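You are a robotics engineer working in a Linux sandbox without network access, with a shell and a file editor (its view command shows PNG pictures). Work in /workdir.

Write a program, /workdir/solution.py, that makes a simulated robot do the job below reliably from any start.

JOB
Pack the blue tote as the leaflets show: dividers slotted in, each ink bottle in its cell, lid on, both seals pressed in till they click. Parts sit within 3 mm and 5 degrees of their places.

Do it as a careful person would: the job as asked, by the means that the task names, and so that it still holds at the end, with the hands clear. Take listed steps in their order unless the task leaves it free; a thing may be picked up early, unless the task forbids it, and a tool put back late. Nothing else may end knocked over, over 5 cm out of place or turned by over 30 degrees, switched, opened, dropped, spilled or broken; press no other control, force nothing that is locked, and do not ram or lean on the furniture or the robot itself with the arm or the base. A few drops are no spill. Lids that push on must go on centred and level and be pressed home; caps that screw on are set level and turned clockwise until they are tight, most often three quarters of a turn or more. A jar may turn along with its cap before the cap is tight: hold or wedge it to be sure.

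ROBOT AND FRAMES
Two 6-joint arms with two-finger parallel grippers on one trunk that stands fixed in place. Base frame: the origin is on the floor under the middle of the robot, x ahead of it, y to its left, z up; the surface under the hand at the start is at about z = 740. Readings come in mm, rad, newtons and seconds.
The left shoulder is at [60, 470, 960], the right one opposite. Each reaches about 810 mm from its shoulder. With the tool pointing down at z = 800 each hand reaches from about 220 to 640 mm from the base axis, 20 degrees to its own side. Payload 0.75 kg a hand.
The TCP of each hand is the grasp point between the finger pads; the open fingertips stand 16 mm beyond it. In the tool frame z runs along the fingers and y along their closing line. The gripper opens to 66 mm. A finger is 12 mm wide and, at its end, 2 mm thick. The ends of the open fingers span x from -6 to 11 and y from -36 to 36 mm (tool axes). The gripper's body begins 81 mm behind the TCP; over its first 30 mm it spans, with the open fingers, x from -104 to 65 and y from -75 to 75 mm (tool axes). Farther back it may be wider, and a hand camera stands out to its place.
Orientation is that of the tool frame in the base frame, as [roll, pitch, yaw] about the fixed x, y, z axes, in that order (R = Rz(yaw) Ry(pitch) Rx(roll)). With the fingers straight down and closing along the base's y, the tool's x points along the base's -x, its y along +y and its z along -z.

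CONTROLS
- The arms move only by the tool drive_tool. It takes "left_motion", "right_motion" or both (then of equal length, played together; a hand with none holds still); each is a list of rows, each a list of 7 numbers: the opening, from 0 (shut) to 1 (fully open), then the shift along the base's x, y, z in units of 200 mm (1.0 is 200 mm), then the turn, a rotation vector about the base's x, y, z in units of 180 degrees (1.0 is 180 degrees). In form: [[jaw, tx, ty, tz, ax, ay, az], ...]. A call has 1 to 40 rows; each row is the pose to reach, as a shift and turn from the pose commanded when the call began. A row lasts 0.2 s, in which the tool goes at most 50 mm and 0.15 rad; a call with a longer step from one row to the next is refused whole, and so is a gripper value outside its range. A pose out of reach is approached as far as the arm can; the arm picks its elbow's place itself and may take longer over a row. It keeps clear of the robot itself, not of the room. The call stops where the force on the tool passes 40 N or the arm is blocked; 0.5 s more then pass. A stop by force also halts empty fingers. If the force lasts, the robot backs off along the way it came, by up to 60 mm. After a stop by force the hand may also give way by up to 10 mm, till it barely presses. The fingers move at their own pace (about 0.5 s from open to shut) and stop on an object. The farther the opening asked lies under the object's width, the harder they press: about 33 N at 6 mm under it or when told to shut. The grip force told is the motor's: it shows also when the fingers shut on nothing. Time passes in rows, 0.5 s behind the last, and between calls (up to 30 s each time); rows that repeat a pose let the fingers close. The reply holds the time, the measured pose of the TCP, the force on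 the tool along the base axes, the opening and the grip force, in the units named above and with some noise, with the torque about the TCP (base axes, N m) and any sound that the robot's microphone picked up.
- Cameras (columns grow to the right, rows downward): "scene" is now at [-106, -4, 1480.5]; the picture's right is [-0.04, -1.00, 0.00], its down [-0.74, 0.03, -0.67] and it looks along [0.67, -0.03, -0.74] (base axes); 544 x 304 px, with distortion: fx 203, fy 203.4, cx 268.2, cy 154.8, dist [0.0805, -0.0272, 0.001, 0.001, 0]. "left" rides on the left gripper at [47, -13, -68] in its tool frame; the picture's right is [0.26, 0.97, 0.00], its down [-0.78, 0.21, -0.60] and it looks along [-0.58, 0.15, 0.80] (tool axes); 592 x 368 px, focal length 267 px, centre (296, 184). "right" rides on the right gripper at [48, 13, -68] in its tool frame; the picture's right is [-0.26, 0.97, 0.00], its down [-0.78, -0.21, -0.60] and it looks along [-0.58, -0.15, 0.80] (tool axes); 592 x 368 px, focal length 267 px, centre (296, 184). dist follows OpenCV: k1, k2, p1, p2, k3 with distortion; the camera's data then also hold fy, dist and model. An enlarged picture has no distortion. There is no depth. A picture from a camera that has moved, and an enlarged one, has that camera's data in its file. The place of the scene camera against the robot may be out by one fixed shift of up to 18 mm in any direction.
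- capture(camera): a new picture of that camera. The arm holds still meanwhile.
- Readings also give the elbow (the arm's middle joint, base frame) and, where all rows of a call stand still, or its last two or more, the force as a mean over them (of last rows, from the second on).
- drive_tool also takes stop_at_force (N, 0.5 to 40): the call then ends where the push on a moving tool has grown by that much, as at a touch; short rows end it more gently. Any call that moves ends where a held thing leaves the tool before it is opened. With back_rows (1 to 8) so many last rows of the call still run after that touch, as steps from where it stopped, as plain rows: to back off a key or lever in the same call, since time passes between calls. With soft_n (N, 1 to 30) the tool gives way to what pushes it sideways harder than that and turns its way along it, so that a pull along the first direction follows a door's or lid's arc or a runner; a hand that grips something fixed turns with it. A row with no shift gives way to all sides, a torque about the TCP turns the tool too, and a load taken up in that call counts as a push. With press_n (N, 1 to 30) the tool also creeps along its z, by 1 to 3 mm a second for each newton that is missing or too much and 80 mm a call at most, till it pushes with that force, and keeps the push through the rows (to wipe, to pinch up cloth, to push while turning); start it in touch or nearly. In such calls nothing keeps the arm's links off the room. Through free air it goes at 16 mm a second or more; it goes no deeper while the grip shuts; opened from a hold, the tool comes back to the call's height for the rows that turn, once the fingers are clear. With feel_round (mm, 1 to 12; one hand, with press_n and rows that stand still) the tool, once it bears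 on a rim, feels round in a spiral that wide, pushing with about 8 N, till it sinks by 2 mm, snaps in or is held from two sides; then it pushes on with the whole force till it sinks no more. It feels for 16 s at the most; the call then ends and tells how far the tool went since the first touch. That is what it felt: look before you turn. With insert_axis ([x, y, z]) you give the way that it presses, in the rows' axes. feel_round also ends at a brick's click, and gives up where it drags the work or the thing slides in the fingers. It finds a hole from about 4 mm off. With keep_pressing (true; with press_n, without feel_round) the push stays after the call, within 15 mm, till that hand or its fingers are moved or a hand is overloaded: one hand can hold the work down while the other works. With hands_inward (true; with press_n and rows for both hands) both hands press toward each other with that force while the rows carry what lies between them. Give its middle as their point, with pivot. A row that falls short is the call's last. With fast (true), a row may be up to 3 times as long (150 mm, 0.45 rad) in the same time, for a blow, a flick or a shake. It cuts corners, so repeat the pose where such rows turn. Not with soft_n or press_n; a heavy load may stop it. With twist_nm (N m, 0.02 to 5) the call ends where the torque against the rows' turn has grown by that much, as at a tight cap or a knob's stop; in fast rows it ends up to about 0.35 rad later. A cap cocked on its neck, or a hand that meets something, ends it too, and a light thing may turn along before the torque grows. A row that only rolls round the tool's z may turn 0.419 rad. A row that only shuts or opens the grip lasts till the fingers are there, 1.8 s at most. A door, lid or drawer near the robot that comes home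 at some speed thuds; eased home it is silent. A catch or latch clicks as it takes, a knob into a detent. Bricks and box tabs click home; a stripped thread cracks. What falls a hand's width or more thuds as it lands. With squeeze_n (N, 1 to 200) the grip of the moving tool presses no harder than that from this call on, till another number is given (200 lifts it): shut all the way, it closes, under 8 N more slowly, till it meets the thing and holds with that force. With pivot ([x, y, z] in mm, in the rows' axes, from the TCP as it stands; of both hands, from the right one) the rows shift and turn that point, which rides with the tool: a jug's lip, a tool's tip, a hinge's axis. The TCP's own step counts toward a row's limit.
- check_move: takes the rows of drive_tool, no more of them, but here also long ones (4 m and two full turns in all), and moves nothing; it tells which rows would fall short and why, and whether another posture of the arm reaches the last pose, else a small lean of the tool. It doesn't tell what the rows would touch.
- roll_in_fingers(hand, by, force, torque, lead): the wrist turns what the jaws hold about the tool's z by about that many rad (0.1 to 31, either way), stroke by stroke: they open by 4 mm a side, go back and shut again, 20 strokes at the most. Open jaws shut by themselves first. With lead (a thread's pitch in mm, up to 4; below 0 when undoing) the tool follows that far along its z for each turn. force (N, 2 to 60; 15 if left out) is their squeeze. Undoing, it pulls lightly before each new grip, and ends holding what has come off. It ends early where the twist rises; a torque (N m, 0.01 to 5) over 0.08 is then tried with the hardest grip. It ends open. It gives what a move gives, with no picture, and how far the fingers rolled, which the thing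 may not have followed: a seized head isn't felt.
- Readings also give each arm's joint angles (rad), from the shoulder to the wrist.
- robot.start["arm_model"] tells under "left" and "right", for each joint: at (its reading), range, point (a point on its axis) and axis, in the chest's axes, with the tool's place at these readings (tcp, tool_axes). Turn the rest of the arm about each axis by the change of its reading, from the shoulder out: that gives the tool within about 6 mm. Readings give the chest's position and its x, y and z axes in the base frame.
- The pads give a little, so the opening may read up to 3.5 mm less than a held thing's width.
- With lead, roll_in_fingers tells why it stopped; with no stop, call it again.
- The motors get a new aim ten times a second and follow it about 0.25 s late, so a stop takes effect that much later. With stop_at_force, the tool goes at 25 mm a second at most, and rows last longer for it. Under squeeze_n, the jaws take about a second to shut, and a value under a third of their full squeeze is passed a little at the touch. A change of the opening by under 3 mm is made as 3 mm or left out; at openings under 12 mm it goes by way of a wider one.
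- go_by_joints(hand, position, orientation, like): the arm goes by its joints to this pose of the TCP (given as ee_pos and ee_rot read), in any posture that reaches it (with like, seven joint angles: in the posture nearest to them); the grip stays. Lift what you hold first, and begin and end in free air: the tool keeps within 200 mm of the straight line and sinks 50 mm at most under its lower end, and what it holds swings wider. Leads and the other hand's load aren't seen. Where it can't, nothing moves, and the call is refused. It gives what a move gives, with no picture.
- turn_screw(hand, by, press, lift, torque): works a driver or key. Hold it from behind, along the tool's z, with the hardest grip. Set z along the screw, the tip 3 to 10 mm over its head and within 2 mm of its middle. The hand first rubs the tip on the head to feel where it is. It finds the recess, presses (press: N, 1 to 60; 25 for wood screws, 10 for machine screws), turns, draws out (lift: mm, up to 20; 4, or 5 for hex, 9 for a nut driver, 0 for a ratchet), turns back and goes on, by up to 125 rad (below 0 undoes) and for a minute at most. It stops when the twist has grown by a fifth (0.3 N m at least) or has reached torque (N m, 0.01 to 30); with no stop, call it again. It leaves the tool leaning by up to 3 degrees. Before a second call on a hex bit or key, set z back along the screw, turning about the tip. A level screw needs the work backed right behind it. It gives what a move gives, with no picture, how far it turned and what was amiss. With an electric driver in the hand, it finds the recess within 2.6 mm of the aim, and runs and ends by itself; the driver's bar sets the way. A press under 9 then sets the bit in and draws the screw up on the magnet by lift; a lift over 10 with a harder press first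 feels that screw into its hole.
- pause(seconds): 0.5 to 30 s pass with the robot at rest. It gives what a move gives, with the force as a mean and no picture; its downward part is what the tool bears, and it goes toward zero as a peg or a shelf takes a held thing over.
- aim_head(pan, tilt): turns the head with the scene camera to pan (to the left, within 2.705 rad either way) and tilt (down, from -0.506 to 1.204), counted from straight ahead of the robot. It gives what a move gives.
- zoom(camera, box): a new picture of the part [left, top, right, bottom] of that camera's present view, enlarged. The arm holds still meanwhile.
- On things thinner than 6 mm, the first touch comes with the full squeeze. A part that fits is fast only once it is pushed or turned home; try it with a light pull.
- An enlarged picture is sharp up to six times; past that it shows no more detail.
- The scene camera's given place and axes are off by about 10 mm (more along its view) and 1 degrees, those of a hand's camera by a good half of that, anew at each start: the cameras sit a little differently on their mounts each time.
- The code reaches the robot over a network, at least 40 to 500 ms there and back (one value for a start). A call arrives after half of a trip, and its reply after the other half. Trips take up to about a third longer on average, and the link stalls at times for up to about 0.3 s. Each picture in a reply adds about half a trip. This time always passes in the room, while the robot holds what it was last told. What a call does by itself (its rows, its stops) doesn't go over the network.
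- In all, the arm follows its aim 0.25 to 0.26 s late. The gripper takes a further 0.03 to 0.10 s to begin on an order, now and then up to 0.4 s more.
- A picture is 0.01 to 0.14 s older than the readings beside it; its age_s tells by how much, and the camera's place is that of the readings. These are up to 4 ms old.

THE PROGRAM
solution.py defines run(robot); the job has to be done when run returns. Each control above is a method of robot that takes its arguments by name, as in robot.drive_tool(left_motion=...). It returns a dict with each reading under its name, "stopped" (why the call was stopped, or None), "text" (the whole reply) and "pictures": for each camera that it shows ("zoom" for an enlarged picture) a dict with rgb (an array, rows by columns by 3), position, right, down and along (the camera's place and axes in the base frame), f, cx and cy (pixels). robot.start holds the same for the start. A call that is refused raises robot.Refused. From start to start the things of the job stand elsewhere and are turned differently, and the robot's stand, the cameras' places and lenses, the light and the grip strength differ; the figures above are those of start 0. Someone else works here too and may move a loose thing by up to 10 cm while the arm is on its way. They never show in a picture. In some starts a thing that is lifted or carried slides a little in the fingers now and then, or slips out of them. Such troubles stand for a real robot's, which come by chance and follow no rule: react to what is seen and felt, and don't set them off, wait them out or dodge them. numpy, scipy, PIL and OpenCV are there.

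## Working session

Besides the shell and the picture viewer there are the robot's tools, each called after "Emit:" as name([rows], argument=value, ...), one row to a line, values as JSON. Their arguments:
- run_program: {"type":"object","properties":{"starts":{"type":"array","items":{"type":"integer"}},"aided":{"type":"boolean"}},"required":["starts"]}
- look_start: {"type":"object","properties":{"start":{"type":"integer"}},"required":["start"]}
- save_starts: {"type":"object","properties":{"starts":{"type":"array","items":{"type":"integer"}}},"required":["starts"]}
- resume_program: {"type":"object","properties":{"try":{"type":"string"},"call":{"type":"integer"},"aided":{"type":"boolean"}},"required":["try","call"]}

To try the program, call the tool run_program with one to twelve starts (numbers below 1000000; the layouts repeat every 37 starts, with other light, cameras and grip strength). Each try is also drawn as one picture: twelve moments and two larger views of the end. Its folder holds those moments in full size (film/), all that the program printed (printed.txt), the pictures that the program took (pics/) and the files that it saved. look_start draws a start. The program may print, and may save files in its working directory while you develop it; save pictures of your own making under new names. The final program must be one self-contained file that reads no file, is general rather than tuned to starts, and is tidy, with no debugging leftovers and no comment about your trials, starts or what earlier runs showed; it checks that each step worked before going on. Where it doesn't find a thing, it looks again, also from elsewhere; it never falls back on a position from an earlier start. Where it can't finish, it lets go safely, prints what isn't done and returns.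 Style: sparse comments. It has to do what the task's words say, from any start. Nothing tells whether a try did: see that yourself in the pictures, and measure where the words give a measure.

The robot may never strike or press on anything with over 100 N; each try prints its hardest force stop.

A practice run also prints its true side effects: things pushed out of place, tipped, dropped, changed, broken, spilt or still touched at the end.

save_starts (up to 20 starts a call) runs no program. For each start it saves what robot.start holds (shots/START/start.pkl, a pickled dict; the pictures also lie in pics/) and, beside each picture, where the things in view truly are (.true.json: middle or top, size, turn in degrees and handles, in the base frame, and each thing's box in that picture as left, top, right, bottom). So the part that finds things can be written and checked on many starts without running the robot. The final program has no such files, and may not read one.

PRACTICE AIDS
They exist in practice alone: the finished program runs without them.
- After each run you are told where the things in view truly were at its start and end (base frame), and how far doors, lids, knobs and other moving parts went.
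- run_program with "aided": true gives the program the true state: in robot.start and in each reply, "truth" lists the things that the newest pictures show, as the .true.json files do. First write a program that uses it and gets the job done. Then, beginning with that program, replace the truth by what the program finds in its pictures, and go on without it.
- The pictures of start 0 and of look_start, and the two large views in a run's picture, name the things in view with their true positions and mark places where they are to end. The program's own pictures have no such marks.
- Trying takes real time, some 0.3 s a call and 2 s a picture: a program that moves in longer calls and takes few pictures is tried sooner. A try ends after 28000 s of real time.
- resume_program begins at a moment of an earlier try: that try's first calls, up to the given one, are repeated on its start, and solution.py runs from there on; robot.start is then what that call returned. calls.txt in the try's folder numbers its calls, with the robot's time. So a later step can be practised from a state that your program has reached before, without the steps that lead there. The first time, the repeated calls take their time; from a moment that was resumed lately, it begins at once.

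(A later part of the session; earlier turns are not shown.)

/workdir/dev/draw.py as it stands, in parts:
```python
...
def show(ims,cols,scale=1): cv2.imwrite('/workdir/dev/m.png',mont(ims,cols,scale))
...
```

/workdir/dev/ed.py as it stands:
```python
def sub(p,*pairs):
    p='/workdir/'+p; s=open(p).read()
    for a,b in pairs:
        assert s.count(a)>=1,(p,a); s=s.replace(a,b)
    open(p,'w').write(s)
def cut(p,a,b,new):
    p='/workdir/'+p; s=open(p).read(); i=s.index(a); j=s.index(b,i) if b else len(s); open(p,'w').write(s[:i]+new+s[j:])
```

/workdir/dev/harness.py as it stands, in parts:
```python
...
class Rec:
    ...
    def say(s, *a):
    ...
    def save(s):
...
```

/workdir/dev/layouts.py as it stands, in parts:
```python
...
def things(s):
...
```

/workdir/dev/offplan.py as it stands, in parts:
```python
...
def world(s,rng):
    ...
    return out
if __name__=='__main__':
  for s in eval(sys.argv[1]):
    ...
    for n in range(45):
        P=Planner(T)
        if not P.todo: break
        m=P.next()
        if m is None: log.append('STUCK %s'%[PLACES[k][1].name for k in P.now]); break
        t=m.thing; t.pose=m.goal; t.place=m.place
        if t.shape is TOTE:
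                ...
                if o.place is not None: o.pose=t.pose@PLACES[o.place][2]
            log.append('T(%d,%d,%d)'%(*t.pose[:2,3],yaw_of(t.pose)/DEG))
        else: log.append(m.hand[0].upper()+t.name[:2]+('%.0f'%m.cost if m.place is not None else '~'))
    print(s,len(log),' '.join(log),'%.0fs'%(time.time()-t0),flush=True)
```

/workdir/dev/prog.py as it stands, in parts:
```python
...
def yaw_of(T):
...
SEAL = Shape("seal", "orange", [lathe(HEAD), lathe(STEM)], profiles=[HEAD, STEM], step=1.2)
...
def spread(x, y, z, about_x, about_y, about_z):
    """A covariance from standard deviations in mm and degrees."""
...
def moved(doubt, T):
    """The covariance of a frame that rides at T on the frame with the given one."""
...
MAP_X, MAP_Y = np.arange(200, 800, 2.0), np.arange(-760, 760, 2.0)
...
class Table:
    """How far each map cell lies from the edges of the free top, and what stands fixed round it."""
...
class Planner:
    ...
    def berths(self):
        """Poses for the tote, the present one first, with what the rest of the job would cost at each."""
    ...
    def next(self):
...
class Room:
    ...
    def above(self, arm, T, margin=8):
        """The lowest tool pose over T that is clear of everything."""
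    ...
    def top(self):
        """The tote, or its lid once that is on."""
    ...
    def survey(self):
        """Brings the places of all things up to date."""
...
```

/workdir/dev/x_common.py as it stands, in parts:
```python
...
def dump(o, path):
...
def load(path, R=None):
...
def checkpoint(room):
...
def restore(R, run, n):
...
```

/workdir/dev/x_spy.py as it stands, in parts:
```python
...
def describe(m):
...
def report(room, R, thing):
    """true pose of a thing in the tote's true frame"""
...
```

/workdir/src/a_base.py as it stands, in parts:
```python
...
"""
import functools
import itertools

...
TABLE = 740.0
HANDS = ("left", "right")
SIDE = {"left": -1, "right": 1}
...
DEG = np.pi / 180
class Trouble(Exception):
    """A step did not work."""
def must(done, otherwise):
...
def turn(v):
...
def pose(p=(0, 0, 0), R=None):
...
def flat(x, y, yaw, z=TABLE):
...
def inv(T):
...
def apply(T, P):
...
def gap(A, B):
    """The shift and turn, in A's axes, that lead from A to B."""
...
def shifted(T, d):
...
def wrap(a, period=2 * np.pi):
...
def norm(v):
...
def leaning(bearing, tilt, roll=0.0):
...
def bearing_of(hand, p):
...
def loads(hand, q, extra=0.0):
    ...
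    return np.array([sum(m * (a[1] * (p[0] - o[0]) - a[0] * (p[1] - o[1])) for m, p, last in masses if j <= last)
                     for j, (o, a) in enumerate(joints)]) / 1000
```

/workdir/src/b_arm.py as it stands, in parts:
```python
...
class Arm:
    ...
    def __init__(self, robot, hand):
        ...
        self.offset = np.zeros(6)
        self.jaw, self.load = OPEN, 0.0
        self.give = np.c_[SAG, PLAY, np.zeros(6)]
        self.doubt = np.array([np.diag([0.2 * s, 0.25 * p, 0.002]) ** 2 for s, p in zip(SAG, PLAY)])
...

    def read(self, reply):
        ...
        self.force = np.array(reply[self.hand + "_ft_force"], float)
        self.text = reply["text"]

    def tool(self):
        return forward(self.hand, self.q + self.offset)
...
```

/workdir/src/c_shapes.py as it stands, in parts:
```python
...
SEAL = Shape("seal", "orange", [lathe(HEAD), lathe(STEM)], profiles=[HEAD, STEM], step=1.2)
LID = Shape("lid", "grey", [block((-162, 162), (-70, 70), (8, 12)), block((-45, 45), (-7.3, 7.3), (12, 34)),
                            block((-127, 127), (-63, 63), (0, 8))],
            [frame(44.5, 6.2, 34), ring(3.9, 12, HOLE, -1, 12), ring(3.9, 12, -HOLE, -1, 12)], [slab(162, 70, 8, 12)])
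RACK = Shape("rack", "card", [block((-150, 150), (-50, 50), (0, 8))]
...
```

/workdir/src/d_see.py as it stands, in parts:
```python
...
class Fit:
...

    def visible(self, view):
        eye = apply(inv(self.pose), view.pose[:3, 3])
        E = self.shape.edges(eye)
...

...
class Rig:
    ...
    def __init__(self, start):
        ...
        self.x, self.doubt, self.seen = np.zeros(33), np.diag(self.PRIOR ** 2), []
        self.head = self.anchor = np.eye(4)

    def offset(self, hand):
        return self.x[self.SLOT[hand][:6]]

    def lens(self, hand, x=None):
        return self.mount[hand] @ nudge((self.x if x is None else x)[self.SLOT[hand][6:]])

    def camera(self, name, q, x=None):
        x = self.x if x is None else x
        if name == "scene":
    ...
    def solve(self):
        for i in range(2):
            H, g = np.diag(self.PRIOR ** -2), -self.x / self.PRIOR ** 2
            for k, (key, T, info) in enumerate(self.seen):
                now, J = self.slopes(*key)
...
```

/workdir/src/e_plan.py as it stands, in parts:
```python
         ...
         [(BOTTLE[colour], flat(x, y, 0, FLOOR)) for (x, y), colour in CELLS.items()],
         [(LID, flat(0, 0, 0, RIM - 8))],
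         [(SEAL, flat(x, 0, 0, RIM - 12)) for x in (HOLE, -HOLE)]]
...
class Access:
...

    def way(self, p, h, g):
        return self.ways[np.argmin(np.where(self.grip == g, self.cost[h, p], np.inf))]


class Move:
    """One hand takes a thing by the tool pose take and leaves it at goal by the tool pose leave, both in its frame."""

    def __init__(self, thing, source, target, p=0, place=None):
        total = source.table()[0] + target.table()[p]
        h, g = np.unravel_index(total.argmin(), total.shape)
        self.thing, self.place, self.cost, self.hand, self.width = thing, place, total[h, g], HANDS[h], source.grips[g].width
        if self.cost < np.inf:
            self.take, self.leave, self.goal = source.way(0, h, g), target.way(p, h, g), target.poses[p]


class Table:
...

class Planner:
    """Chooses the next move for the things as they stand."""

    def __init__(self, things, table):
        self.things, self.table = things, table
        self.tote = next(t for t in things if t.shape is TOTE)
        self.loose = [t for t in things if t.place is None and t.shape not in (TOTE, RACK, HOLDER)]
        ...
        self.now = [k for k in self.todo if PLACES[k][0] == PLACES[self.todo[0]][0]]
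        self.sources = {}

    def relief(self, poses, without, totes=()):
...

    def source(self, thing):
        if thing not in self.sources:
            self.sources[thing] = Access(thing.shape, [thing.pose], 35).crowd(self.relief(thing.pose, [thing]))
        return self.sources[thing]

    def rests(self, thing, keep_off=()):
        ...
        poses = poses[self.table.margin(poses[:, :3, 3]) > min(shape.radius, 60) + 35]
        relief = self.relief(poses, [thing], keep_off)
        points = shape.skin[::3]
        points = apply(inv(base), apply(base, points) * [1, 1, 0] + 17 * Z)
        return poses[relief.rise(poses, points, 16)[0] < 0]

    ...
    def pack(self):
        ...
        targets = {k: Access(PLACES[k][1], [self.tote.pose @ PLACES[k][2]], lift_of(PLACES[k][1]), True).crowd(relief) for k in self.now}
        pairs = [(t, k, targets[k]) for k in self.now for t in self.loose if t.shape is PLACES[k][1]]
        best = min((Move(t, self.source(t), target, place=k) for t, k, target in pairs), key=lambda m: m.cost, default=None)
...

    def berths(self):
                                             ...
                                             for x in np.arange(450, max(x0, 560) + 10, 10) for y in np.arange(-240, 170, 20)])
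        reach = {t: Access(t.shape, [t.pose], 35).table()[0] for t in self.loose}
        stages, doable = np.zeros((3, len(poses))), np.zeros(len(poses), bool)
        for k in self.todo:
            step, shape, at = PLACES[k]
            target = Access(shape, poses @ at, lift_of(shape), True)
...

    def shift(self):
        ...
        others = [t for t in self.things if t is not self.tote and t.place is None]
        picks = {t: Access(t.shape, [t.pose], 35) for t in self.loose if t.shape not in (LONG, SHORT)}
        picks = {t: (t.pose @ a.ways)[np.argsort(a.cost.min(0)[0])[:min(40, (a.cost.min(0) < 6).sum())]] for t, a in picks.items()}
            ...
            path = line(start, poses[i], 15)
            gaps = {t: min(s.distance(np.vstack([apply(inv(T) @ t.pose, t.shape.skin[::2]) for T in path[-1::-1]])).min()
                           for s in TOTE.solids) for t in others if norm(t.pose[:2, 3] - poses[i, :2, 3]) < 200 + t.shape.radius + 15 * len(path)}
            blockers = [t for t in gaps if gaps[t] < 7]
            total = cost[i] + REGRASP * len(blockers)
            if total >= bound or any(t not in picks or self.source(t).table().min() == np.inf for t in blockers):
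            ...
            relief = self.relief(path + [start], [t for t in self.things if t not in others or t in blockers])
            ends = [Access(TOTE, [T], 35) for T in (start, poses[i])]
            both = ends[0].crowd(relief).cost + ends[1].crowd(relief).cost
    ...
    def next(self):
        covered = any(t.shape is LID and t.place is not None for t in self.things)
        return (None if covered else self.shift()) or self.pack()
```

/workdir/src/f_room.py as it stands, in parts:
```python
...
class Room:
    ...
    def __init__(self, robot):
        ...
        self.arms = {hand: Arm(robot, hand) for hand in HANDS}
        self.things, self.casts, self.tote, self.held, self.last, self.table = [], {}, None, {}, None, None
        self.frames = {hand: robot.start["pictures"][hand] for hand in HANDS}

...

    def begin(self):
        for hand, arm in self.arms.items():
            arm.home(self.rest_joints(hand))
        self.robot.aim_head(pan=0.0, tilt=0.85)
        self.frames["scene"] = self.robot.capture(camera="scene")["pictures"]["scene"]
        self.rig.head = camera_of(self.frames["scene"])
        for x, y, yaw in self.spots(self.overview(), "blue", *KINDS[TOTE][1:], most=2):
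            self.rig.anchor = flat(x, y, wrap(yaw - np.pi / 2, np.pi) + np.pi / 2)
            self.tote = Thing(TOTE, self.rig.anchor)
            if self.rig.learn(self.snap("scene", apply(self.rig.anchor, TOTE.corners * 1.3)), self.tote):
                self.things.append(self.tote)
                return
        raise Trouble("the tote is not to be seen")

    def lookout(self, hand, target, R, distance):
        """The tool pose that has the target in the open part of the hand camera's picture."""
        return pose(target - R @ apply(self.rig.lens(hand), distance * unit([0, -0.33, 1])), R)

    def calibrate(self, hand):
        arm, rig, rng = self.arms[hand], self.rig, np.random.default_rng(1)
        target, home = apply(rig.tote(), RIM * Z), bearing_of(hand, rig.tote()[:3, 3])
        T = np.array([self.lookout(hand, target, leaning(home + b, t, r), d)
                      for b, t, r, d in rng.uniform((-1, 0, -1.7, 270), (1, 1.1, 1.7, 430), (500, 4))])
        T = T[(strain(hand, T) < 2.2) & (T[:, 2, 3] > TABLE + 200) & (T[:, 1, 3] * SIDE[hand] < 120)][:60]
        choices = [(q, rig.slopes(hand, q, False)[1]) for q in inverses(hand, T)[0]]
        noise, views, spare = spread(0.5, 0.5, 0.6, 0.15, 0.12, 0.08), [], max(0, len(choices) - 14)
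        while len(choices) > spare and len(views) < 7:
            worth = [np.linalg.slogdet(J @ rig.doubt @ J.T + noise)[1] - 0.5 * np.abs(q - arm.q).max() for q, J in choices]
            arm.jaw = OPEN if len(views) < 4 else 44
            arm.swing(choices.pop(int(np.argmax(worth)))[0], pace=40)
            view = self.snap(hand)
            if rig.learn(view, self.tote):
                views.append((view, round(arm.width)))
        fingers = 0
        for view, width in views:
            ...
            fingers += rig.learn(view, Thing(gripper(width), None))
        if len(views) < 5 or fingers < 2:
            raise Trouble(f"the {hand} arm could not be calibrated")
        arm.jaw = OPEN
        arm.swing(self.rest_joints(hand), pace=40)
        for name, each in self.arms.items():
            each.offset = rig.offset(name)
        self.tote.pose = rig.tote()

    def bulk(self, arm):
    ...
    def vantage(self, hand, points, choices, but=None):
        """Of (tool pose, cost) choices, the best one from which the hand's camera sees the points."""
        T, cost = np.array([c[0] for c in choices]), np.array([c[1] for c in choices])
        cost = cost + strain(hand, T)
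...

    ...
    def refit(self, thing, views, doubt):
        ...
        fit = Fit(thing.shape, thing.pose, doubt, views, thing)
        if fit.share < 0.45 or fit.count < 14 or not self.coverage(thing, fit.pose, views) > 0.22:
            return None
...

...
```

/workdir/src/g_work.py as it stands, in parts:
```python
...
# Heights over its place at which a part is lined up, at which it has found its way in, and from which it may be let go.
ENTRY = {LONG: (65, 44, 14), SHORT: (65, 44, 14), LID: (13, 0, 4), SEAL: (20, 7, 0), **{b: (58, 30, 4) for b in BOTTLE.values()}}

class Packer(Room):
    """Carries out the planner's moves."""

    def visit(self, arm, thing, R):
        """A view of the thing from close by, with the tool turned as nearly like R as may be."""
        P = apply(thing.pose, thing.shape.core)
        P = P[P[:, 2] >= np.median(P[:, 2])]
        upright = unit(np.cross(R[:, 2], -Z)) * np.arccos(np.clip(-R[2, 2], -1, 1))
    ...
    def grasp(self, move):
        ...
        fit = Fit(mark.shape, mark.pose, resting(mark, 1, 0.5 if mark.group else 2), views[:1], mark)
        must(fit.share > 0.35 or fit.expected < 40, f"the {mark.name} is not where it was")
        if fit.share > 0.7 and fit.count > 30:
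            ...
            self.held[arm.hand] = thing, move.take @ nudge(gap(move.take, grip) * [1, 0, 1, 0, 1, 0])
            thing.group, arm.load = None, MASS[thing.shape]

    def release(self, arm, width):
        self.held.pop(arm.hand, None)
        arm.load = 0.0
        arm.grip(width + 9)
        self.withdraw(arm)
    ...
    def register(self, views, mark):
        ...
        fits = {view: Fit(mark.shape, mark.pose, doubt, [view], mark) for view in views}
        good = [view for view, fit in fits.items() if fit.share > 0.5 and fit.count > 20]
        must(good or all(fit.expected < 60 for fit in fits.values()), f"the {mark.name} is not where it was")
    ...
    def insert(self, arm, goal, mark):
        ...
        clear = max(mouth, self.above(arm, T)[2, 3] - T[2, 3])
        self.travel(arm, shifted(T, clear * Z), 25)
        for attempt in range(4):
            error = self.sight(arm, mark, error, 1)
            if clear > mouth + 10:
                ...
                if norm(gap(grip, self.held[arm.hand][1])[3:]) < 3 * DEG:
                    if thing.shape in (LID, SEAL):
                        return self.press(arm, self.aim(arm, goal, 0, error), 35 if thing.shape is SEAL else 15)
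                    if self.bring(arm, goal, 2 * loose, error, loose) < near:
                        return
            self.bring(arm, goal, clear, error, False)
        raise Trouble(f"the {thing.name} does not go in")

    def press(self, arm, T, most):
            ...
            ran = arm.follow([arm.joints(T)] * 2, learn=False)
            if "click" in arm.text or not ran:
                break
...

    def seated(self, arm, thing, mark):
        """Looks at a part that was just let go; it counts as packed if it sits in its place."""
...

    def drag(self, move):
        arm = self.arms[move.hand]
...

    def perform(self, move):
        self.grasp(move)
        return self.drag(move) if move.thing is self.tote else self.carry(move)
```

```bash
cd /workdir/dev; python - <<'E'
from ed import *
sub('src/c_shapes.py',
("""[block((-162, 162), (-70, 70), (8, 12)), block((-45, 45), (-7.3, 7.3), (12, 34)),
                            block((-127, 127), (-63, 63), (0, 8))],
            [frame(44.5, 6.2, 34), ring(3.9, 12, HOLE, -1, 12), ring(3.9, 12, -HOLE, -1, 12)], [slab(162, 70, 8, 12)])""",
"""[block((-162, 162), (-70, 70), (6, 10)), block((-45, 45), (-7.3, 7.3), (10, 34)),
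                            block((-127, 127), (-63, 63), (0, 6))],
            [frame(44.5, 6.3, 33), ring(3.9, 10, HOLE, -1, 12), ring(3.9, 10, -HOLE, -1, 12)], [slab(162, 70, 6, 10)])"""))
sub('src/b_arm.py',
("        self.jaw, self.load = OPEN, 0.0\n","        self.jaw, self.load, self.snapped = OPEN, 0.0, False\n"),
("""        self.text = reply["text"]
""","""        self.text = reply["text"]
        self.snapped |= any(line.startswith("heard") and ("snap" in line or "click" in line) for line in self.text.splitlines())
"""))
sub('src/d_see.py',
("""    def visible(self, view):
""","""    def sure(self, least=14):
        return self.count >= least and self.share > (0.72 if self.shape.radius > 150 else 0.5)

    def visible(self, view):
"""),
("""        self.head = self.anchor = np.eye(4)
""","""        self.head = self.anchor = np.eye(4)
        self.mean, self.weight = self.x, np.linalg.inv(self.doubt)

    def moor(self, anchor):
        \"\"\"Keeps what is learnt, and goes on with the tote standing near a new anchor.\"\"\"
        self.doubt[30:], self.doubt[:, 30:] = 0, 0
        self.doubt[30:, 30:] = np.diag(self.PRIOR[30:] ** 2)
        self.x = np.r_[self.x[:30], 0, 0, 0]
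        self.anchor, self.mean, self.weight, self.seen = anchor, self.x, np.linalg.inv(self.doubt), []
"""),
("            H, g = np.diag(self.PRIOR ** -2), -self.x / self.PRIOR ** 2\n","            H, g = self.weight, self.weight @ (self.mean - self.x)\n"))
sub('src/e_plan.py',
("flat(0, 0, 0, RIM - 8)","flat(0, 0, 0, RIM - 6)"),
("""        self.thing, self.place, self.cost, self.hand, self.width = thing, place, total[h, g], HANDS[h], source.grips[g].width
        if self.cost < np.inf:
            self.take, self.leave, self.goal = source.way(0, h, g), target.way(p, h, g), target.poses[p]
""","""        self.thing, self.place, self.cost, self.hand, self.width = thing, place, total[h, g], HANDS[h], source.grips[g].width
        if self.cost < np.inf:
            self.take, self.leave, self.goal = source.way(0, h, g), target.way(p, h, g), target.poses[p]
            self.origin, self.hold = source.poses[0], source.only(h, g)
"""),
("""    def way(self, p, h, g):
        return self.ways[np.argmin(np.where(self.grip == g, self.cost[h, p], np.inf))]
""","""    def way(self, p, h, g):
        return self.ways[np.argmin(np.where(self.grip == g, self.cost[h, p], np.inf))]

    def only(self, h, g):
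        \"\"\"The access that is left once a hand has taken hold.\"\"\"
        held, w = copy.copy(self), np.argmin(np.where(self.grip == g, self.cost[h, 0], np.inf))
        held.cost = np.full_like(self.cost, np.inf)
        held.cost[h, 0, w] = 0
        return held
"""),
("""    \"\"\"Chooses the next move for the things as they stand.\"\"\"

    def __init__(self, things, table):
        self.things, self.table = things, table
""","""    \"\"\"Chooses the next move for the things as they stand; begun is a move whose thing is still in the hand.\"\"\"

    def __init__(self, things, table, begun=None):
        self.things, self.table, self.begun = [t for t in things if not begun or t is not begun.thing], table, begun
"""),
("""        self.sources = {}
""","""        self.sources = {begun.thing: begun.hold} if begun else {}
        self.rng = np.random.default_rng(sum(t.failures for t in things))
"""),
("""    def source(self, thing):
        if thing not in self.sources:
            self.sources[thing] = Access(thing.shape, [thing.pose], 35).crowd(self.relief(thing.pose, [thing]))
        return self.sources[thing]
""","""    def reach(self, thing, where=None):
        \"\"\"Access for the free hands; after failures, other grips get their turn.\"\"\"
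        access = Access(thing.shape, [thing.pose if where is None else where], 35)
        access.cost += min(1.5, max(0, thing.failures - 1)) * self.rng.random(access.cost.shape)
        if self.begun:
            access.cost[HANDS.index(self.begun.hand)] = np.inf
        return access

    def source(self, thing):
        if thing not in self.sources:
            self.sources[thing] = self.reach(thing).crowd(self.relief(thing.pose, [thing]))
        return self.sources[thing]
"""),
("""        \"\"\"Free poses on the table.\"\"\"""","""        \"\"\"Free poses on the table, and on the lid once that is on.\"\"\""""),
("""        relief = self.relief(poses, [thing], keep_off)
        points = shape.skin[::3]
""","""        if self.covered:
            poses = np.array(list(poses) + [self.tote.pose @ flat(s * x, 0, yaw, RIM + 4) @ base for s in (1, -1) for x in (82, 95, 108)
                                            for yaw in np.arange(16) * np.pi / 8])
        relief = self.relief(poses, [thing], keep_off)
        points = shape.skin[::3]
"""),
("""        self.sources = {begun""","""        self.covered = any(t.shape is LID and t.place is not None for t in things)
        self.sources = {begun"""),
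("for t in self.loose if t.shape is PLACES[k][1]]","for t in ([self.begun.thing] if self.begun else self.loose)\n                 if t.shape is PLACES[k][1]]"),
("        reach = {t: Access(t.shape, [t.pose], 35).table()[0] for t in self.loose}\n",
 "        reach = {t: Access(t.shape, [t.pose], 35).table()[0] for t in self.loose}\n        if self.begun:\n            reach[self.begun.thing] = self.begun.hold.table()[0]\n"),
("for t in self.loose if t.shape not in (LONG, SHORT)}","for t in others if t in self.loose and t.shape not in (LONG, SHORT)}"),
("blockers = [t for t in gaps if gaps[t] < 7]","blockers = [t for t in gaps if gaps[t] < min(11 if t.group else 8, np.min(near(t, [start])) - 1)]"),
("""            gaps = {t: min(s.distance(np.vstack([apply(inv(T) @ t.pose, t.shape.skin[::2]) for T in path[-1::-1]])).min()
                           for s in TOTE.solids) for t in others if norm(t.pose[:2, 3] - poses[i, :2, 3]) < 200 + t.shape.radius + 15 * len(path)}
            blockers = [t for t in gaps if gaps[t] < min(11 if t.group else 8, np.min(near(t, [start])) - 1)]
""","""            blockers = [t for t in others if norm(t.pose[:2, 3] - poses[i, :2, 3]) < 200 + t.shape.radius + 15 * len(path)
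                        and clearance(t, path) < min(12 if t.group else 8, clearance(t, [start]) - 1)]
"""),
("ends = [Access(TOTE, [T], 35) for T in (start, poses[i])]","ends = [self.reach(self.tote, T) for T in (start, poses[i])]"),
("""class Planner:
""","""def clearance(thing, totes):
    P = np.vstack([apply(inv(T) @ thing.pose, thing.shape.skin[::2]) for T in totes])
    return min(s.distance(P).min() for s in TOTE.solids)


class Planner:
"""),
("""        covered = any(t.shape is LID and t.place is not None for t in self.things)
        return (None if covered else self.shift()) or self.pack()
""","""        if not self.begun:
            return (None if self.covered else self.shift()) or self.pack()
        thing = self.begun.thing
        return self.pack() or (self.shift() if thing.shape in (LONG, SHORT) else self.stopover(thing, 0))
"""))
sub('src/a_base.py',("import functools\n","import copy\nimport functools\n"),("""for j, (o, a) in enumerate(joints)]) / 1000


""","""for j, (o, a) in enumerate(joints)]) / 1000
"""))
cut('src/f_room.py',"    def begin(self):","    def lookout(",'''    def begin(self):
        for hand, arm in self.arms.items():
            arm.home(self.rest_joints(hand))
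        self.robot.aim_head(pan=0.0, tilt=0.85)
        self.frames["scene"] = self.robot.capture(camera="scene")["pictures"]["scene"]
        self.rig.head = camera_of(self.frames["scene"])
        self.moor()
        for hand in HANDS:
            for attempt in range(4):
                before = copy.deepcopy(self.rig)
                if self.calibrate(hand, np.random.default_rng(attempt)):
                    break
                self.rig = before
                self.moor()
            else:
                raise Trouble(f"the {hand} arm could not be calibrated")
        for hand, arm in self.arms.items():
            arm.offset = self.rig.offset(hand)

    def moor(self):
        """Finds the tote, by which the arms are calibrated."""
        self.things = []
        for attempt in range(3):
            for x, y, yaw in self.spots(self.overview(), "blue", *KINDS[TOTE][1:], most=2):
                self.rig.moor(flat(x, y, wrap(yaw - np.pi / 2, np.pi) + np.pi / 2))
                if self.rig.learn(self.snap("scene", apply(self.rig.anchor, TOTE.corners * 1.3)), self.tote):
                    self.tote.pose, self.things = self.rig.tote(), [self.tote]
                    return
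        raise Trouble("the tote is not to be seen")

''')
sub('src/f_room.py',
("self.things, self.casts, self.tote, self.held, self.last, self.table = [], {}, None, {}, None, None",
 "self.things, self.casts, self.held, self.last, self.table = [], {}, {}, None, None\n        self.tote = Thing(TOTE, np.eye(4))"),
("""    def calibrate(self, hand):
        arm, rig, rng = self.arms[hand], self.rig, np.random.default_rng(1)
""","""    def calibrate(self, hand, rng):
        \"\"\"Views the tote from several poses; tells whether that worked and the tote has stayed where it was.\"\"\"
        arm, rig = self.arms[hand], self.rig
"""),
("max(0, len(choices) - 14)","max(0, len(choices) - 11)"),
("""        if len(views) < 5 or fingers < 2:
            raise Trouble(f"the {hand} arm could not be calibrated")
        arm.jaw = OPEN
        arm.swing(self.rest_joints(hand), pace=40)
        for name, each in self.arms.items():
            each.offset = rig.offset(name)
        self.tote.pose = rig.tote()
""","""        arm.jaw = OPEN
        arm.swing(self.rest_joints(hand), pace=40)
        self.tote.pose = rig.tote()
        fit = Fit(TOTE, self.tote.pose, resting(self.tote, 4, 2), [self.close_up(self.tote)], self.tote)
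        return len(views) >= 5 and fingers >= 2 and fit.sure() and norm(gap(self.tote.pose, fit.pose)[:3]) < 2.5
"""),
("if fit.share < 0.45 or fit.count < 14 or not self.coverage","if not fit.sure() or not self.coverage"),
)
open('/workdir/src/f_room.py','a').write('''
    def search(self):
        """Looks with the hands' cameras for whatever is not known, most of all where the scene camera cannot see."""
        P = MAP[::10, ::10][self.table.inland[::10, ::10] > 0] + 10 * Z
        for t in self.things:
            P = P[np.min([s.distance(apply(inv(t.pose), P)) for s in t.shape.solids], 0) > 8]
        hidden = self.last[0].covered(P)
        for P in (P[hidden], P, P[hidden], P):
            for hand, arm in self.arms.items():
                mine = P[P[:, 1] * SIDE[hand] < 0]
                if self.lacking() and len(mine) and hand not in self.held:
                    home = bearing_of(hand, mine.mean(0))
                    choices = [(self.lookout(hand, mine.mean(0), leaning(home + b, t, r), d), 0) for b, t, r, d in self.rng.uniform(
                        (-1, 0, -1.7, 300), (1, 0.8, 1.7, 450), (150, 4))]
                    T = self.vantage(hand, mine, [c for c in choices if c[0][2, 3] > TABLE + 170])
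                    if T is not None:
                        self.travel(arm, T)
                        self.seek([self.snap(hand)])
                        self.rest(hand)
''')
sub('src/f_room.py',("        self.tote = Thing(TOTE, np.eye(4))","        self.tote, self.rng = Thing(TOTE, np.eye(4)), np.random.default_rng(1)"),
("self.calibrate(hand, np.random.default_rng(attempt))","self.calibrate(hand)"),("def calibrate(self, hand, rng)","def calibrate(self, hand)"),("for b, t, r, d in rng.uniform((-1, 0, -1.7, 270)","for b, t, r, d in self.rng.uniform((-1, 0, -1.7, 270)"),
("T, cost = np.array([c[0] for c in choices]),","T, cost = np.reshape([c[0] for c in choices], (-1, 4, 4)),"))
E
grep -n "heard" -r ../runs/025_start114/calls.txt | head -2; python - <<'E'
import pickle
L=pickle.load(open('/workdir/runs/025_start114/rec.pkl','rb'))
for l in L:
    if 'heard' in l[2]['text']: print(l[2]['text']); print([k for k in l[2]])
E
```

```text
time_s: 1244.9
left_ee_pos: [299.9, 500.8, 1051.2]
left_ee_rot: [-3.14, 0.002, -3.14]
left_ft_force: [-0.6, -0.1, 0.6]
left_wrist_torque: [0.0, -0.02, -0.01]
left_gripper_width: 38.8
left_finger_force: 0.1
left_joint angles: [-0.129, -0.387, 0.0, 1.988, 0.002, 1.541, -0.129]
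left_elbow: [2.0, 463.1, 1260.0]
right_ee_pos: [436.4, -57.0, 837.9]
right_ee_rot: [3.089, -1.084, 2.018]
right_ft_force: [6.3, 3.0, 18.5]
right_wrist_torque: [0.19, 0.19, 0.17]
right_gripper_width: 16.1
right_finger_force: 29.5
right_joint angles: [0.513, 0.866, 0.0, 1.34, 1.23, 1.197, 1.004]
right_elbow: [292.9, -339.0, 1108.9]
right joints allow a turn about the tool's z of: [1.92, -4.014]
chest position: [-0.1, -0.1, 960.2]
chest axes: [[1.0, 0.0, 0.0003], [0.0, 1.0, 0.0], [-0.0003, 0.0, 1.0]]
head pan, tilt: [0.0, 0.85]
heard: snap
['stopped', 'text', 'time_s', 'left_ee_pos', 'left_ee_rot', 'left_ft_force', 'left_wrist_torque', 'left_gripper_width', 'left_finger_force', 'left_joint angles', 'left_elbow', 'right_ee_pos', 'right_ee_rot', 'right_ft_force', 'right_wrist_torque', 'right_gripper_width', 'right_finger_force', 'right_joint angles', 'right_elbow', "right joints allow a turn about the tool's z of", 'chest position', 'chest axes', 'head pan, tilt', 'heard', 'truth']
```

```bash
cd /workdir/dev; python - <<'E'
from ed import *
sub('src/b_arm.py',("""        self.snapped |= any(line.startswith("heard") and ("snap" in line or "click" in line) for line in self.text.splitlines())
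""","""        self.snapped |= any(sound in str(reply.get("heard")) for sound in ("snap", "click"))
"""))
sub('src/g_work.py',
("LID: (13, 0, 4)","LID: (12, 0, 4)"),
("""        good = [view for view, fit in fits.items() if fit.share > 0.5 and fit.count > 20]""","""        good = [view for view, fit in fits.items() if fit.sure(20)]"""),
("""        must(fit.share > 0.35 or fit.expected < 40, f""","""        must(fit.share > (0.6 if mark.shape.radius > 150 else 0.35) or fit.expected < 40, f"""),
("""                    if thing.shape in (LID, SEAL):
                        return self.press(arm, self.aim(arm, goal, 0, error), 35 if thing.shape is SEAL else 15)
                    if self.bring(arm, goal, 2 * loose, error, loose) < near:
                        return
""","""                    if thing.shape in (LID, SEAL):
                        self.press(arm, self.aim(arm, goal, 0, error), 55 if thing.shape is SEAL else 20)
                        if thing.shape is LID or arm.snapped:
                            return
                    elif self.bring(arm, goal, 2 * loose, error, loose) < near:
                        return
"""),
("""        self.travel(arm, shifted(T, clear * Z), 25)
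        for attempt""","""        self.travel(arm, shifted(T, clear * Z), 25)
        arm.snapped = False
        for attempt"""),
("""            if "click" in arm.text or not ran:""","""            if arm.snapped or not ran:"""),
)
cut('src/g_work.py',"    def seated(self","    def drag(",'''    def seated(self, thing, views):
        """Whether a part sits in its place; if it does not, its pose is put right."""
        T = self.tote.pose @ PLACES[thing.place][2]
        fits = [Fit(thing.shape, T, moved(spread(p, p, p, p / 2, p / 2, p / 3), pose(-thing.shape.middle)), views, thing) for p in (1.2, 6)]
        fit = fits[fits[1].share > fits[0].share + 0.12]
        miss = apply(fit.pose, thing.shape.middle) - apply(T, thing.shape.middle)
        if fit.share > 0.5 and (norm(miss) > 2.3 or norm(gap(T, fit.pose)[3:5]) > 3 * DEG):
            thing.pose, thing.place, thing.group = fit.pose, None, None
        return thing.place is not None

    def set_down(self, arm, goal, mark=None):
        self.travel(arm, self.above(arm, self.aim(arm, goal, 0, np.eye(4)), 16), 25)
        error = self.sight(arm, mark, np.eye(4), 1)
        self.bring(arm, goal, 6, error)
        self.bring(arm, goal, -1, error, False)

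    def carry(self, move):
        arm, thing, mark = self.arms[move.hand], move.thing, self.top()
        goal = move.goal @ move.leave @ inv(move.take)
        self.withdraw(arm)
        if move.place is None:
            self.set_down(arm, goal, mark if goal[2, 3] > TABLE + RIM else None)
        else:
            self.insert(arm, goal, mark)
        thing.pose, thing.place, thing.group = goal, move.place, None if move.place is None else TOTE
        self.release(arm, move.width)
        if move.place is not None and thing.shape is not SEAL:
            arm.grip(OPEN, 2)
            views = self.surroundings(arm, mark)
            self.register(views, mark)
            must(self.seated(thing, views), f"the {thing.name} does not sit in its place")
        thing.failures = 0

''')
cut('src/g_work.py',"    def perform(self",None,'''    def perform(self, move):
        if move.hand not in self.held:
            self.grasp(move)
        if move.hand in self.held:
            self.begun = self.begun or move
        self.drag(move) if move.thing is self.tote else self.carry(move)

    def recover(self, move):
        """After a failed move: keeps hold of what is still in the hand, forgets what has left it, and draws back."""
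        arm = self.arms[move.hand]
        move.thing.failures += 1
        if arm.hand in self.held and arm.width < max(1.2, move.width - 6):
            self.things.remove(move.thing)
            self.release(arm, move.width)
        elif arm.hand in self.held:
            self.withdraw(arm)
        else:
            self.release(arm, max(move.width, arm.width))

    def next_move(self):
        for attempt in range(3):
            self.survey()
            if self.lacking() != self.missed or attempt:
                self.search()
                self.missed = self.lacking()
            must(self.tote in self.things, "the tote is not to be seen")
            move = Planner(self.things, self.table, self.begun).next()
            if move:
                return move
        raise Trouble(f"no {self.undone()[0].name} is in sight and reach")

    def undone(self):
        return [shape for k, (step, shape, at) in enumerate(PLACES) if all(t.place != k for t in self.things)]

    def work(self):
        self.begin()
        for count in range(70):
            if not self.undone():
                return
            move = self.next_move()
            must(move.thing.failures < 8, f"the {move.thing.name} could not be handled")
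            try:
                self.perform(move)
            except Trouble as trouble:
                print(f"trying again: {trouble}")
                self.recover(move)

    def finish(self):
        """Puts back whatever is still held, and takes the hands clear."""
        for hand, arm in self.arms.items():
            with contextlib.suppress(Trouble, self.robot.Refused):
                if hand in self.held:
                    self.set_down(arm, self.begun.origin)
                    self.release(arm, self.begun.width)
                if self.table:
                    self.rest(hand)


def run(robot):
    packer = Packer(robot)
    try:
        packer.work()
    except (Trouble, robot.Refused) as trouble:
        print(f"stopped: {trouble}")
    packer.finish()
    undone = packer.undone()
    print("not in place: " + ", ".join(shape.name for shape in undone) if undone else "the tote is packed and sealed")
''')
sub('src/g_work.py',
('''    """Carries out the planner's moves."""
''','''    """Carries out the planner's moves."""

    def __init__(self, robot):
        super().__init__(robot)
        self.begun, self.missed = None, []
'''),
("""        self.held.pop(arm.hand, None)
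        arm.load = 0.0
""","""        if self.held.pop(arm.hand, None):
            self.begun = None
        arm.load = 0.0
"""),
("""        if move.hand in self.held:
            self.begun = self.begun or move
""",""),
("""            thing.group, arm.load = None, MASS[thing.shape]""","""            thing.group, arm.load, self.begun = None, MASS[thing.shape], move"""))
sub('src/a_base.py',("import copy\n","import contextlib\nimport copy\n"))
E
cat > x_6.py <<'E'
RESUME = None


def run(robot):
    R = Rec(robot); spy(R)
    try:
        room = restore(R, *RESUME) if RESUME else Packer(R)
        if RESUME: room.begin = lambda: None
        nm, pf, rc, sr = Packer.next_move, Packer.perform, Packer.recover, Packer.search
        def next_move(s):
            R.verbose = 0
            if s.table:
                for h in HANDS: s.rest(h)
                b = s.__dict__.pop('begin', None)
                if s.__dict__.get('done') is not None: report(s, R, s.__dict__.pop('done'))
                R.say('CHECKPOINT', checkpoint(s), 't', R.t)
            t0 = time.process_time(); m = nm(s)
            R.say('MOVE', describe(m), 'cpu %.0f' % (time.process_time() - t0), 'lacking', [x.name for x in s.lacking()]); R.verbose = 1
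            return m
        def perform(s, m):
            try: pf(s, m); s.done = m.thing
            except Trouble as e: R.say('TROUBLE', e); raise
        def search(s):
            a = s.lacking(); sr(s); R.say('SEARCH', [x.name for x in a], '->', [x.name for x in s.lacking()])
        Packer.next_move, Packer.perform, Packer.search = next_move, perform, search
        cal = Packer.calibrate
        def calibrate(s, h):
            r = cal(s, h); R.say('CAL', h, r, len(s.rig.seen), s.rig.offset(h) / DEG); return r
        Packer.calibrate = calibrate
        try: room.work()
        except (Trouble, R.Refused) as e: print('stopped:', e); R.say('STOPPED', e, traceback.format_exc()[-400:])
        room.finish()
        if room.__dict__.get('done') is not None: report(room, R, room.done)
        print('undone', len(room.undone())); R.say('END', len(room.undone()), R.t, 'cpu', time.process_time())
    except Exception:
        R.say(traceback.format_exc()[-900:]); print('CRASH')
    R.save()
E
python - <<'E'
from ed import *
sub('dev/offplan.py',("P=Planner(T)","P=Planner(T,TB)"),("if __name__","""inl=np.zeros(MAP.shape[:2],np.uint8); inl[(MAP[...,0]>235)&(MAP[...,0]<760)&(np.abs(MAP[...,1])<680)]=1
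TB=Table(2*cv2.distanceTransform(np.pad(inl,1),cv2.DIST_L2,3)[1:-1,1:-1],760)
if __name__"""),("t.pose=m.goal; t.place=m.place","t.pose=m.goal; t.place=m.place; t.group=TOTE if t.place is not None or t.shape is TOTE else None"),
("if m.place is not None else '~')","if m.place is not None else '^' if m.goal[2,3]>800 else '~')"))
E
cd ..; python dev/build.py; python - <<'E'
import sys; sys.path.insert(0,'dev')
from draw import *
for f in sorted(glob.glob('runs/023*/room*.pkl'))[::12]:
    r=load(f); I=np.argwhere(r.table.inland>0); print(f,MAP_X[I[:,0].min()],MAP_X[I[:,0].max()],MAP_Y[I[:,1].min()],MAP_Y[I[:,1].max()])
E
(timeout 560 python dev/offplan.py "range(0,8)" > /tmp/a.txt 2>&1 & timeout 560 python dev/offplan.py "range(8,16)" > /tmp/b.txt 2>&1; wait); cat /tmp/a.txt /tmp/b.txt
```

```text
runs/023_start111/room140.pkl 260.0 744.0 -760.0 512.0
runs/023_start114/room383.pkl 218.0 660.0 -606.0 698.0
0 20 Rlo0 Rsh0 Rsh1 Rsh3 Lbl~ Lgr~ Lre~ T(510,80,82) Lbl0 Lye0 Lre0 Lgr1 Lbl1 Lre1 Lgr2 Lye2 Rli4 Rse1 Rse~ Lse1 76s
1 19 Rse~ T(510,-180,90) Rlo1 Rsh0 Rsh3 Rsh3 Lbl~ Lre~ Lye~ T(530,120,90) Lbl0 Lye0 Lye0 Lre0 Lgr0 Lbl1 Lre1 Lgr1 STUCK ['lid'] 142s
2 15 Lgr~ T(540,160,90) Llo1 Lsh0 Lsh0 Lsh1 Lbl0 Lre0 Lye0 Lgr0 Lye0 Lbl0 Lre1 Lgr2 STUCK ['lid'] 58s
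3 17 T(460,80,82) Llo1 Lsh0 Lsh0 Lsh1 Lbl0 Lre0 Lye0 Lgr0 Lbl0 Lye0 Lre1 Lgr1 Rli2 Rse1 Rse^ Lse1 46s
4 16 Lre~ Lgr~ T(500,160,90) Llo1 Lsh0 Lsh0 Lsh3 Lbl0 Lye0 Lre0 Lgr0 Lbl0 Lre0 Lgr0 Lye2 STUCK ['lid'] 85s
5 15 Lre~ T(480,140,90) Llo1 Lsh0 Lsh0 Lsh2 Lbl0 Lye0 Lre0 Lgr0 Lbl0 Lre0 Lgr0 Lye2 STUCK ['lid'] 75s
6 13 T(460,0,90) Rlo1 Rsh1 Lsh1 Lsh2 Lbl0 Lre0 Lye0 Lgr0 Lye1 Lbl1 Lre2 STUCK ['green bottle'] 57s
8 15 Rlo1 Rsh1 Rsh1 Rsh3 Lbl~ T(530,140,82) Lbl0 Lye0 Lre0 Lgr0 Lbl0 Lre1 Lye1 Lgr1 STUCK ['lid'] 66s
9 18 T(590,-240,82) Rlo0 Rsh0 Rsh1 Rsh1 Rre0 Rgr1 Rye1 Rre1 T(480,-20,98) Lgr0 Lbl1 Lbl2 Lye3 Rli1 Rse1 Rse~ Rse2 47s
10 18 Rlo0 Rsh0 Rsh0 Rsh1 Rbl0 Rye2 Rre3 Lye~ T(490,-20,98) Rye0 Lre1 Lgr1 Lbl1 Lgr~ Rgr1 Rli1 Rse1 STUCK ['seal'] 389s
```

```bash
cd /workdir; cat dev/plot.py | head -30; cat > dev/offplan2.py <<'E'
import sys,os,time; os.chdir('/workdir'); sys.path.insert(0,'dev')
from draw import *
from offplan import world,TB
def top(T,title=''):
    im=np.full((330,720,3),40,np.uint8)
    COL={'blue':(200,100,0),'card':(80,160,200),'grey':(150,150,150),'green':(0,200,0),'yellow':(0,220,220),'black':(90,90,90),'red':(0,0,220),'orange':(0,128,255),None:(60,60,60)}
    for t in T:
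        for s in t.shape.solids:
            P=apply(t.pose,s.corners); uv=np.c_[360-P[:,1]/2,(830-P[:,0])/2]
            cv2.polylines(im,[cv2.convexHull(uv.astype(np.int32))],True,COL[t.shape.colour],1)
    for y in range(-600,601,200): cv2.putText(im,str(y),(int(360-y/2)-10,325),0,.35,(255,255,255))
    for x in range(300,801,100): cv2.putText(im,str(x),(0,int((830-x)/2)+3),0,.35,(255,255,255))
    cv2.putText(im,title,(40,12),0,.45,(0,255,255)); return im
def play(s):
    T=world(s,np.random.default_rng(s)); t0=time.time(); log=[]; hist=[]
    for n in range(45):
        P=Planner(T,TB)
        if not P.todo: break
        dump(T,'/tmp/plan_%d_%d.pkl'%(s,n)); m=P.next()
        if m is None: log.append('STUCK %s'%[PLACES[k][1].name for k in P.now]); dump(T,'/tmp/stuck_%d.pkl'%s); break
        t=m.thing; t.pose=m.goal; t.place=m.place; t.group=TOTE if t.place is not None or t.shape is TOTE else None
        if t.shape is TOTE:
            for o in T:
                if o.place is not None: o.pose=t.pose@PLACES[o.place][2]
            log.append('T(%d,%d,%d)'%(*t.pose[:2,3],yaw_of(t.pose)/DEG))
        else: log.append(m.hand[0].upper()+t.name[:2]+('%.0f'%m.cost if m.place is not None else '^' if m.goal[2,3]>800 else '~'))
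    print(s,len(log),' '.join(log),'%.0fs'%(time.time()-t0),flush=True)
if __name__=='__main__':
    for s in eval(sys.argv[1]): play(s)
E
(timeout 560 python dev/offplan2.py "[2,5]" > /tmp/a.txt 2>&1 & timeout 560 python dev/offplan2.py "[6,8]" > /tmp/b.txt 2>&1; wait); cd dev; python - <<'E'
from offplan2 import *
show([top(load('/tmp/stuck_%d.pkl'%s),str(s)) for s in (2,5,6,8)],2)
for s in (2,5,8):
    T=load('/tmp/stuck_%d.pkl'%s); P=Planner(T,TB); lid=[t for t in T if t.shape is LID][0]
    print(s,lid.pose[:2,3],yaw_of(lid.pose)/DEG,'src',P.source(lid).table().min(2),Access(LID,[lid.pose],35).table().min(2))
    poses,cost=P.berths(); o=np.argsort(cost)[:5]; print(cost[0],[(poses[i,:2,3],cost[i].round(1)) for i in o])
E
```

```text
import cv2,numpy as np
def plot(series,w=380,h=300,title=''):
    im=np.full((h,w,3),255,np.uint8); A=np.vstack([np.c_[x,y] for x,y in series]); lo,hi=A.min(0),A.max(0); hi=np.maximum(hi,lo+1e-6)
    P=lambda x,y:np.c_[20+(np.array(x)-lo[0])/(hi[0]-lo[0])*(w-30),h-20-(np.array(y)-lo[1])/(hi[1]-lo[1])*(h-45)].astype(np.int32)
    for (x,y),c in zip(series,[(200,0,0),(0,0,220),(0,150,0),(0,140,255),(160,0,160),(0,0,0)]*9):
        p=P(x,y); cv2.polylines(im,[p],False,c,1,cv2.LINE_AA); [cv2.circle(im,tuple(map(int,k)),2,c,-1) for k in p]
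    cv2.putText(im,'%s x %.0f..%.0f y %.1f..%.1f'%(title,lo[0],hi[0],lo[1],hi[1]),(3,14),0,.45,(0,0,0),1); return im
2 [ 499. -338.] -146.0 src [[inf  0.]] [[inf  0.]]
7.538990145623684 [(array([ 460., -240.]), np.float64(1.6)), (array([ 450., -220.]), np.float64(1.6)), (array([ 460., -220.]), np.float64(1.6)), (array([ 470., -240.]), np.float64(1.6)), (array([ 470., -220.]), np.float64(1.6))]
5 [ 457. -412.] 9.0 src [[inf  0.]] [[inf  0.]]
11.078392147772636 [(array([ 540., -240.]), np.float64(1.4)), (array([ 530., -240.]), np.float64(1.4)), (array([ 520., -240.]), np.float64(1.4)), (array([ 520., -220.]), np.float64(1.4)), (array([ 530., -220.]), np.float64(1.4))]
8 [ 464. -432.] -9.0 src [[inf  0.]] [[inf  0.]]
11.25444423765565 [(array([ 540., -240.]), np.float64(1.1)), (array([ 530., -240.]), np.float64(1.2)), (array([ 520., -240.]), np.float64(1.2)), (array([ 520., -220.]), np.float64(1.2)), (array([ 530., -220.]), np.float64(1.2))]
```

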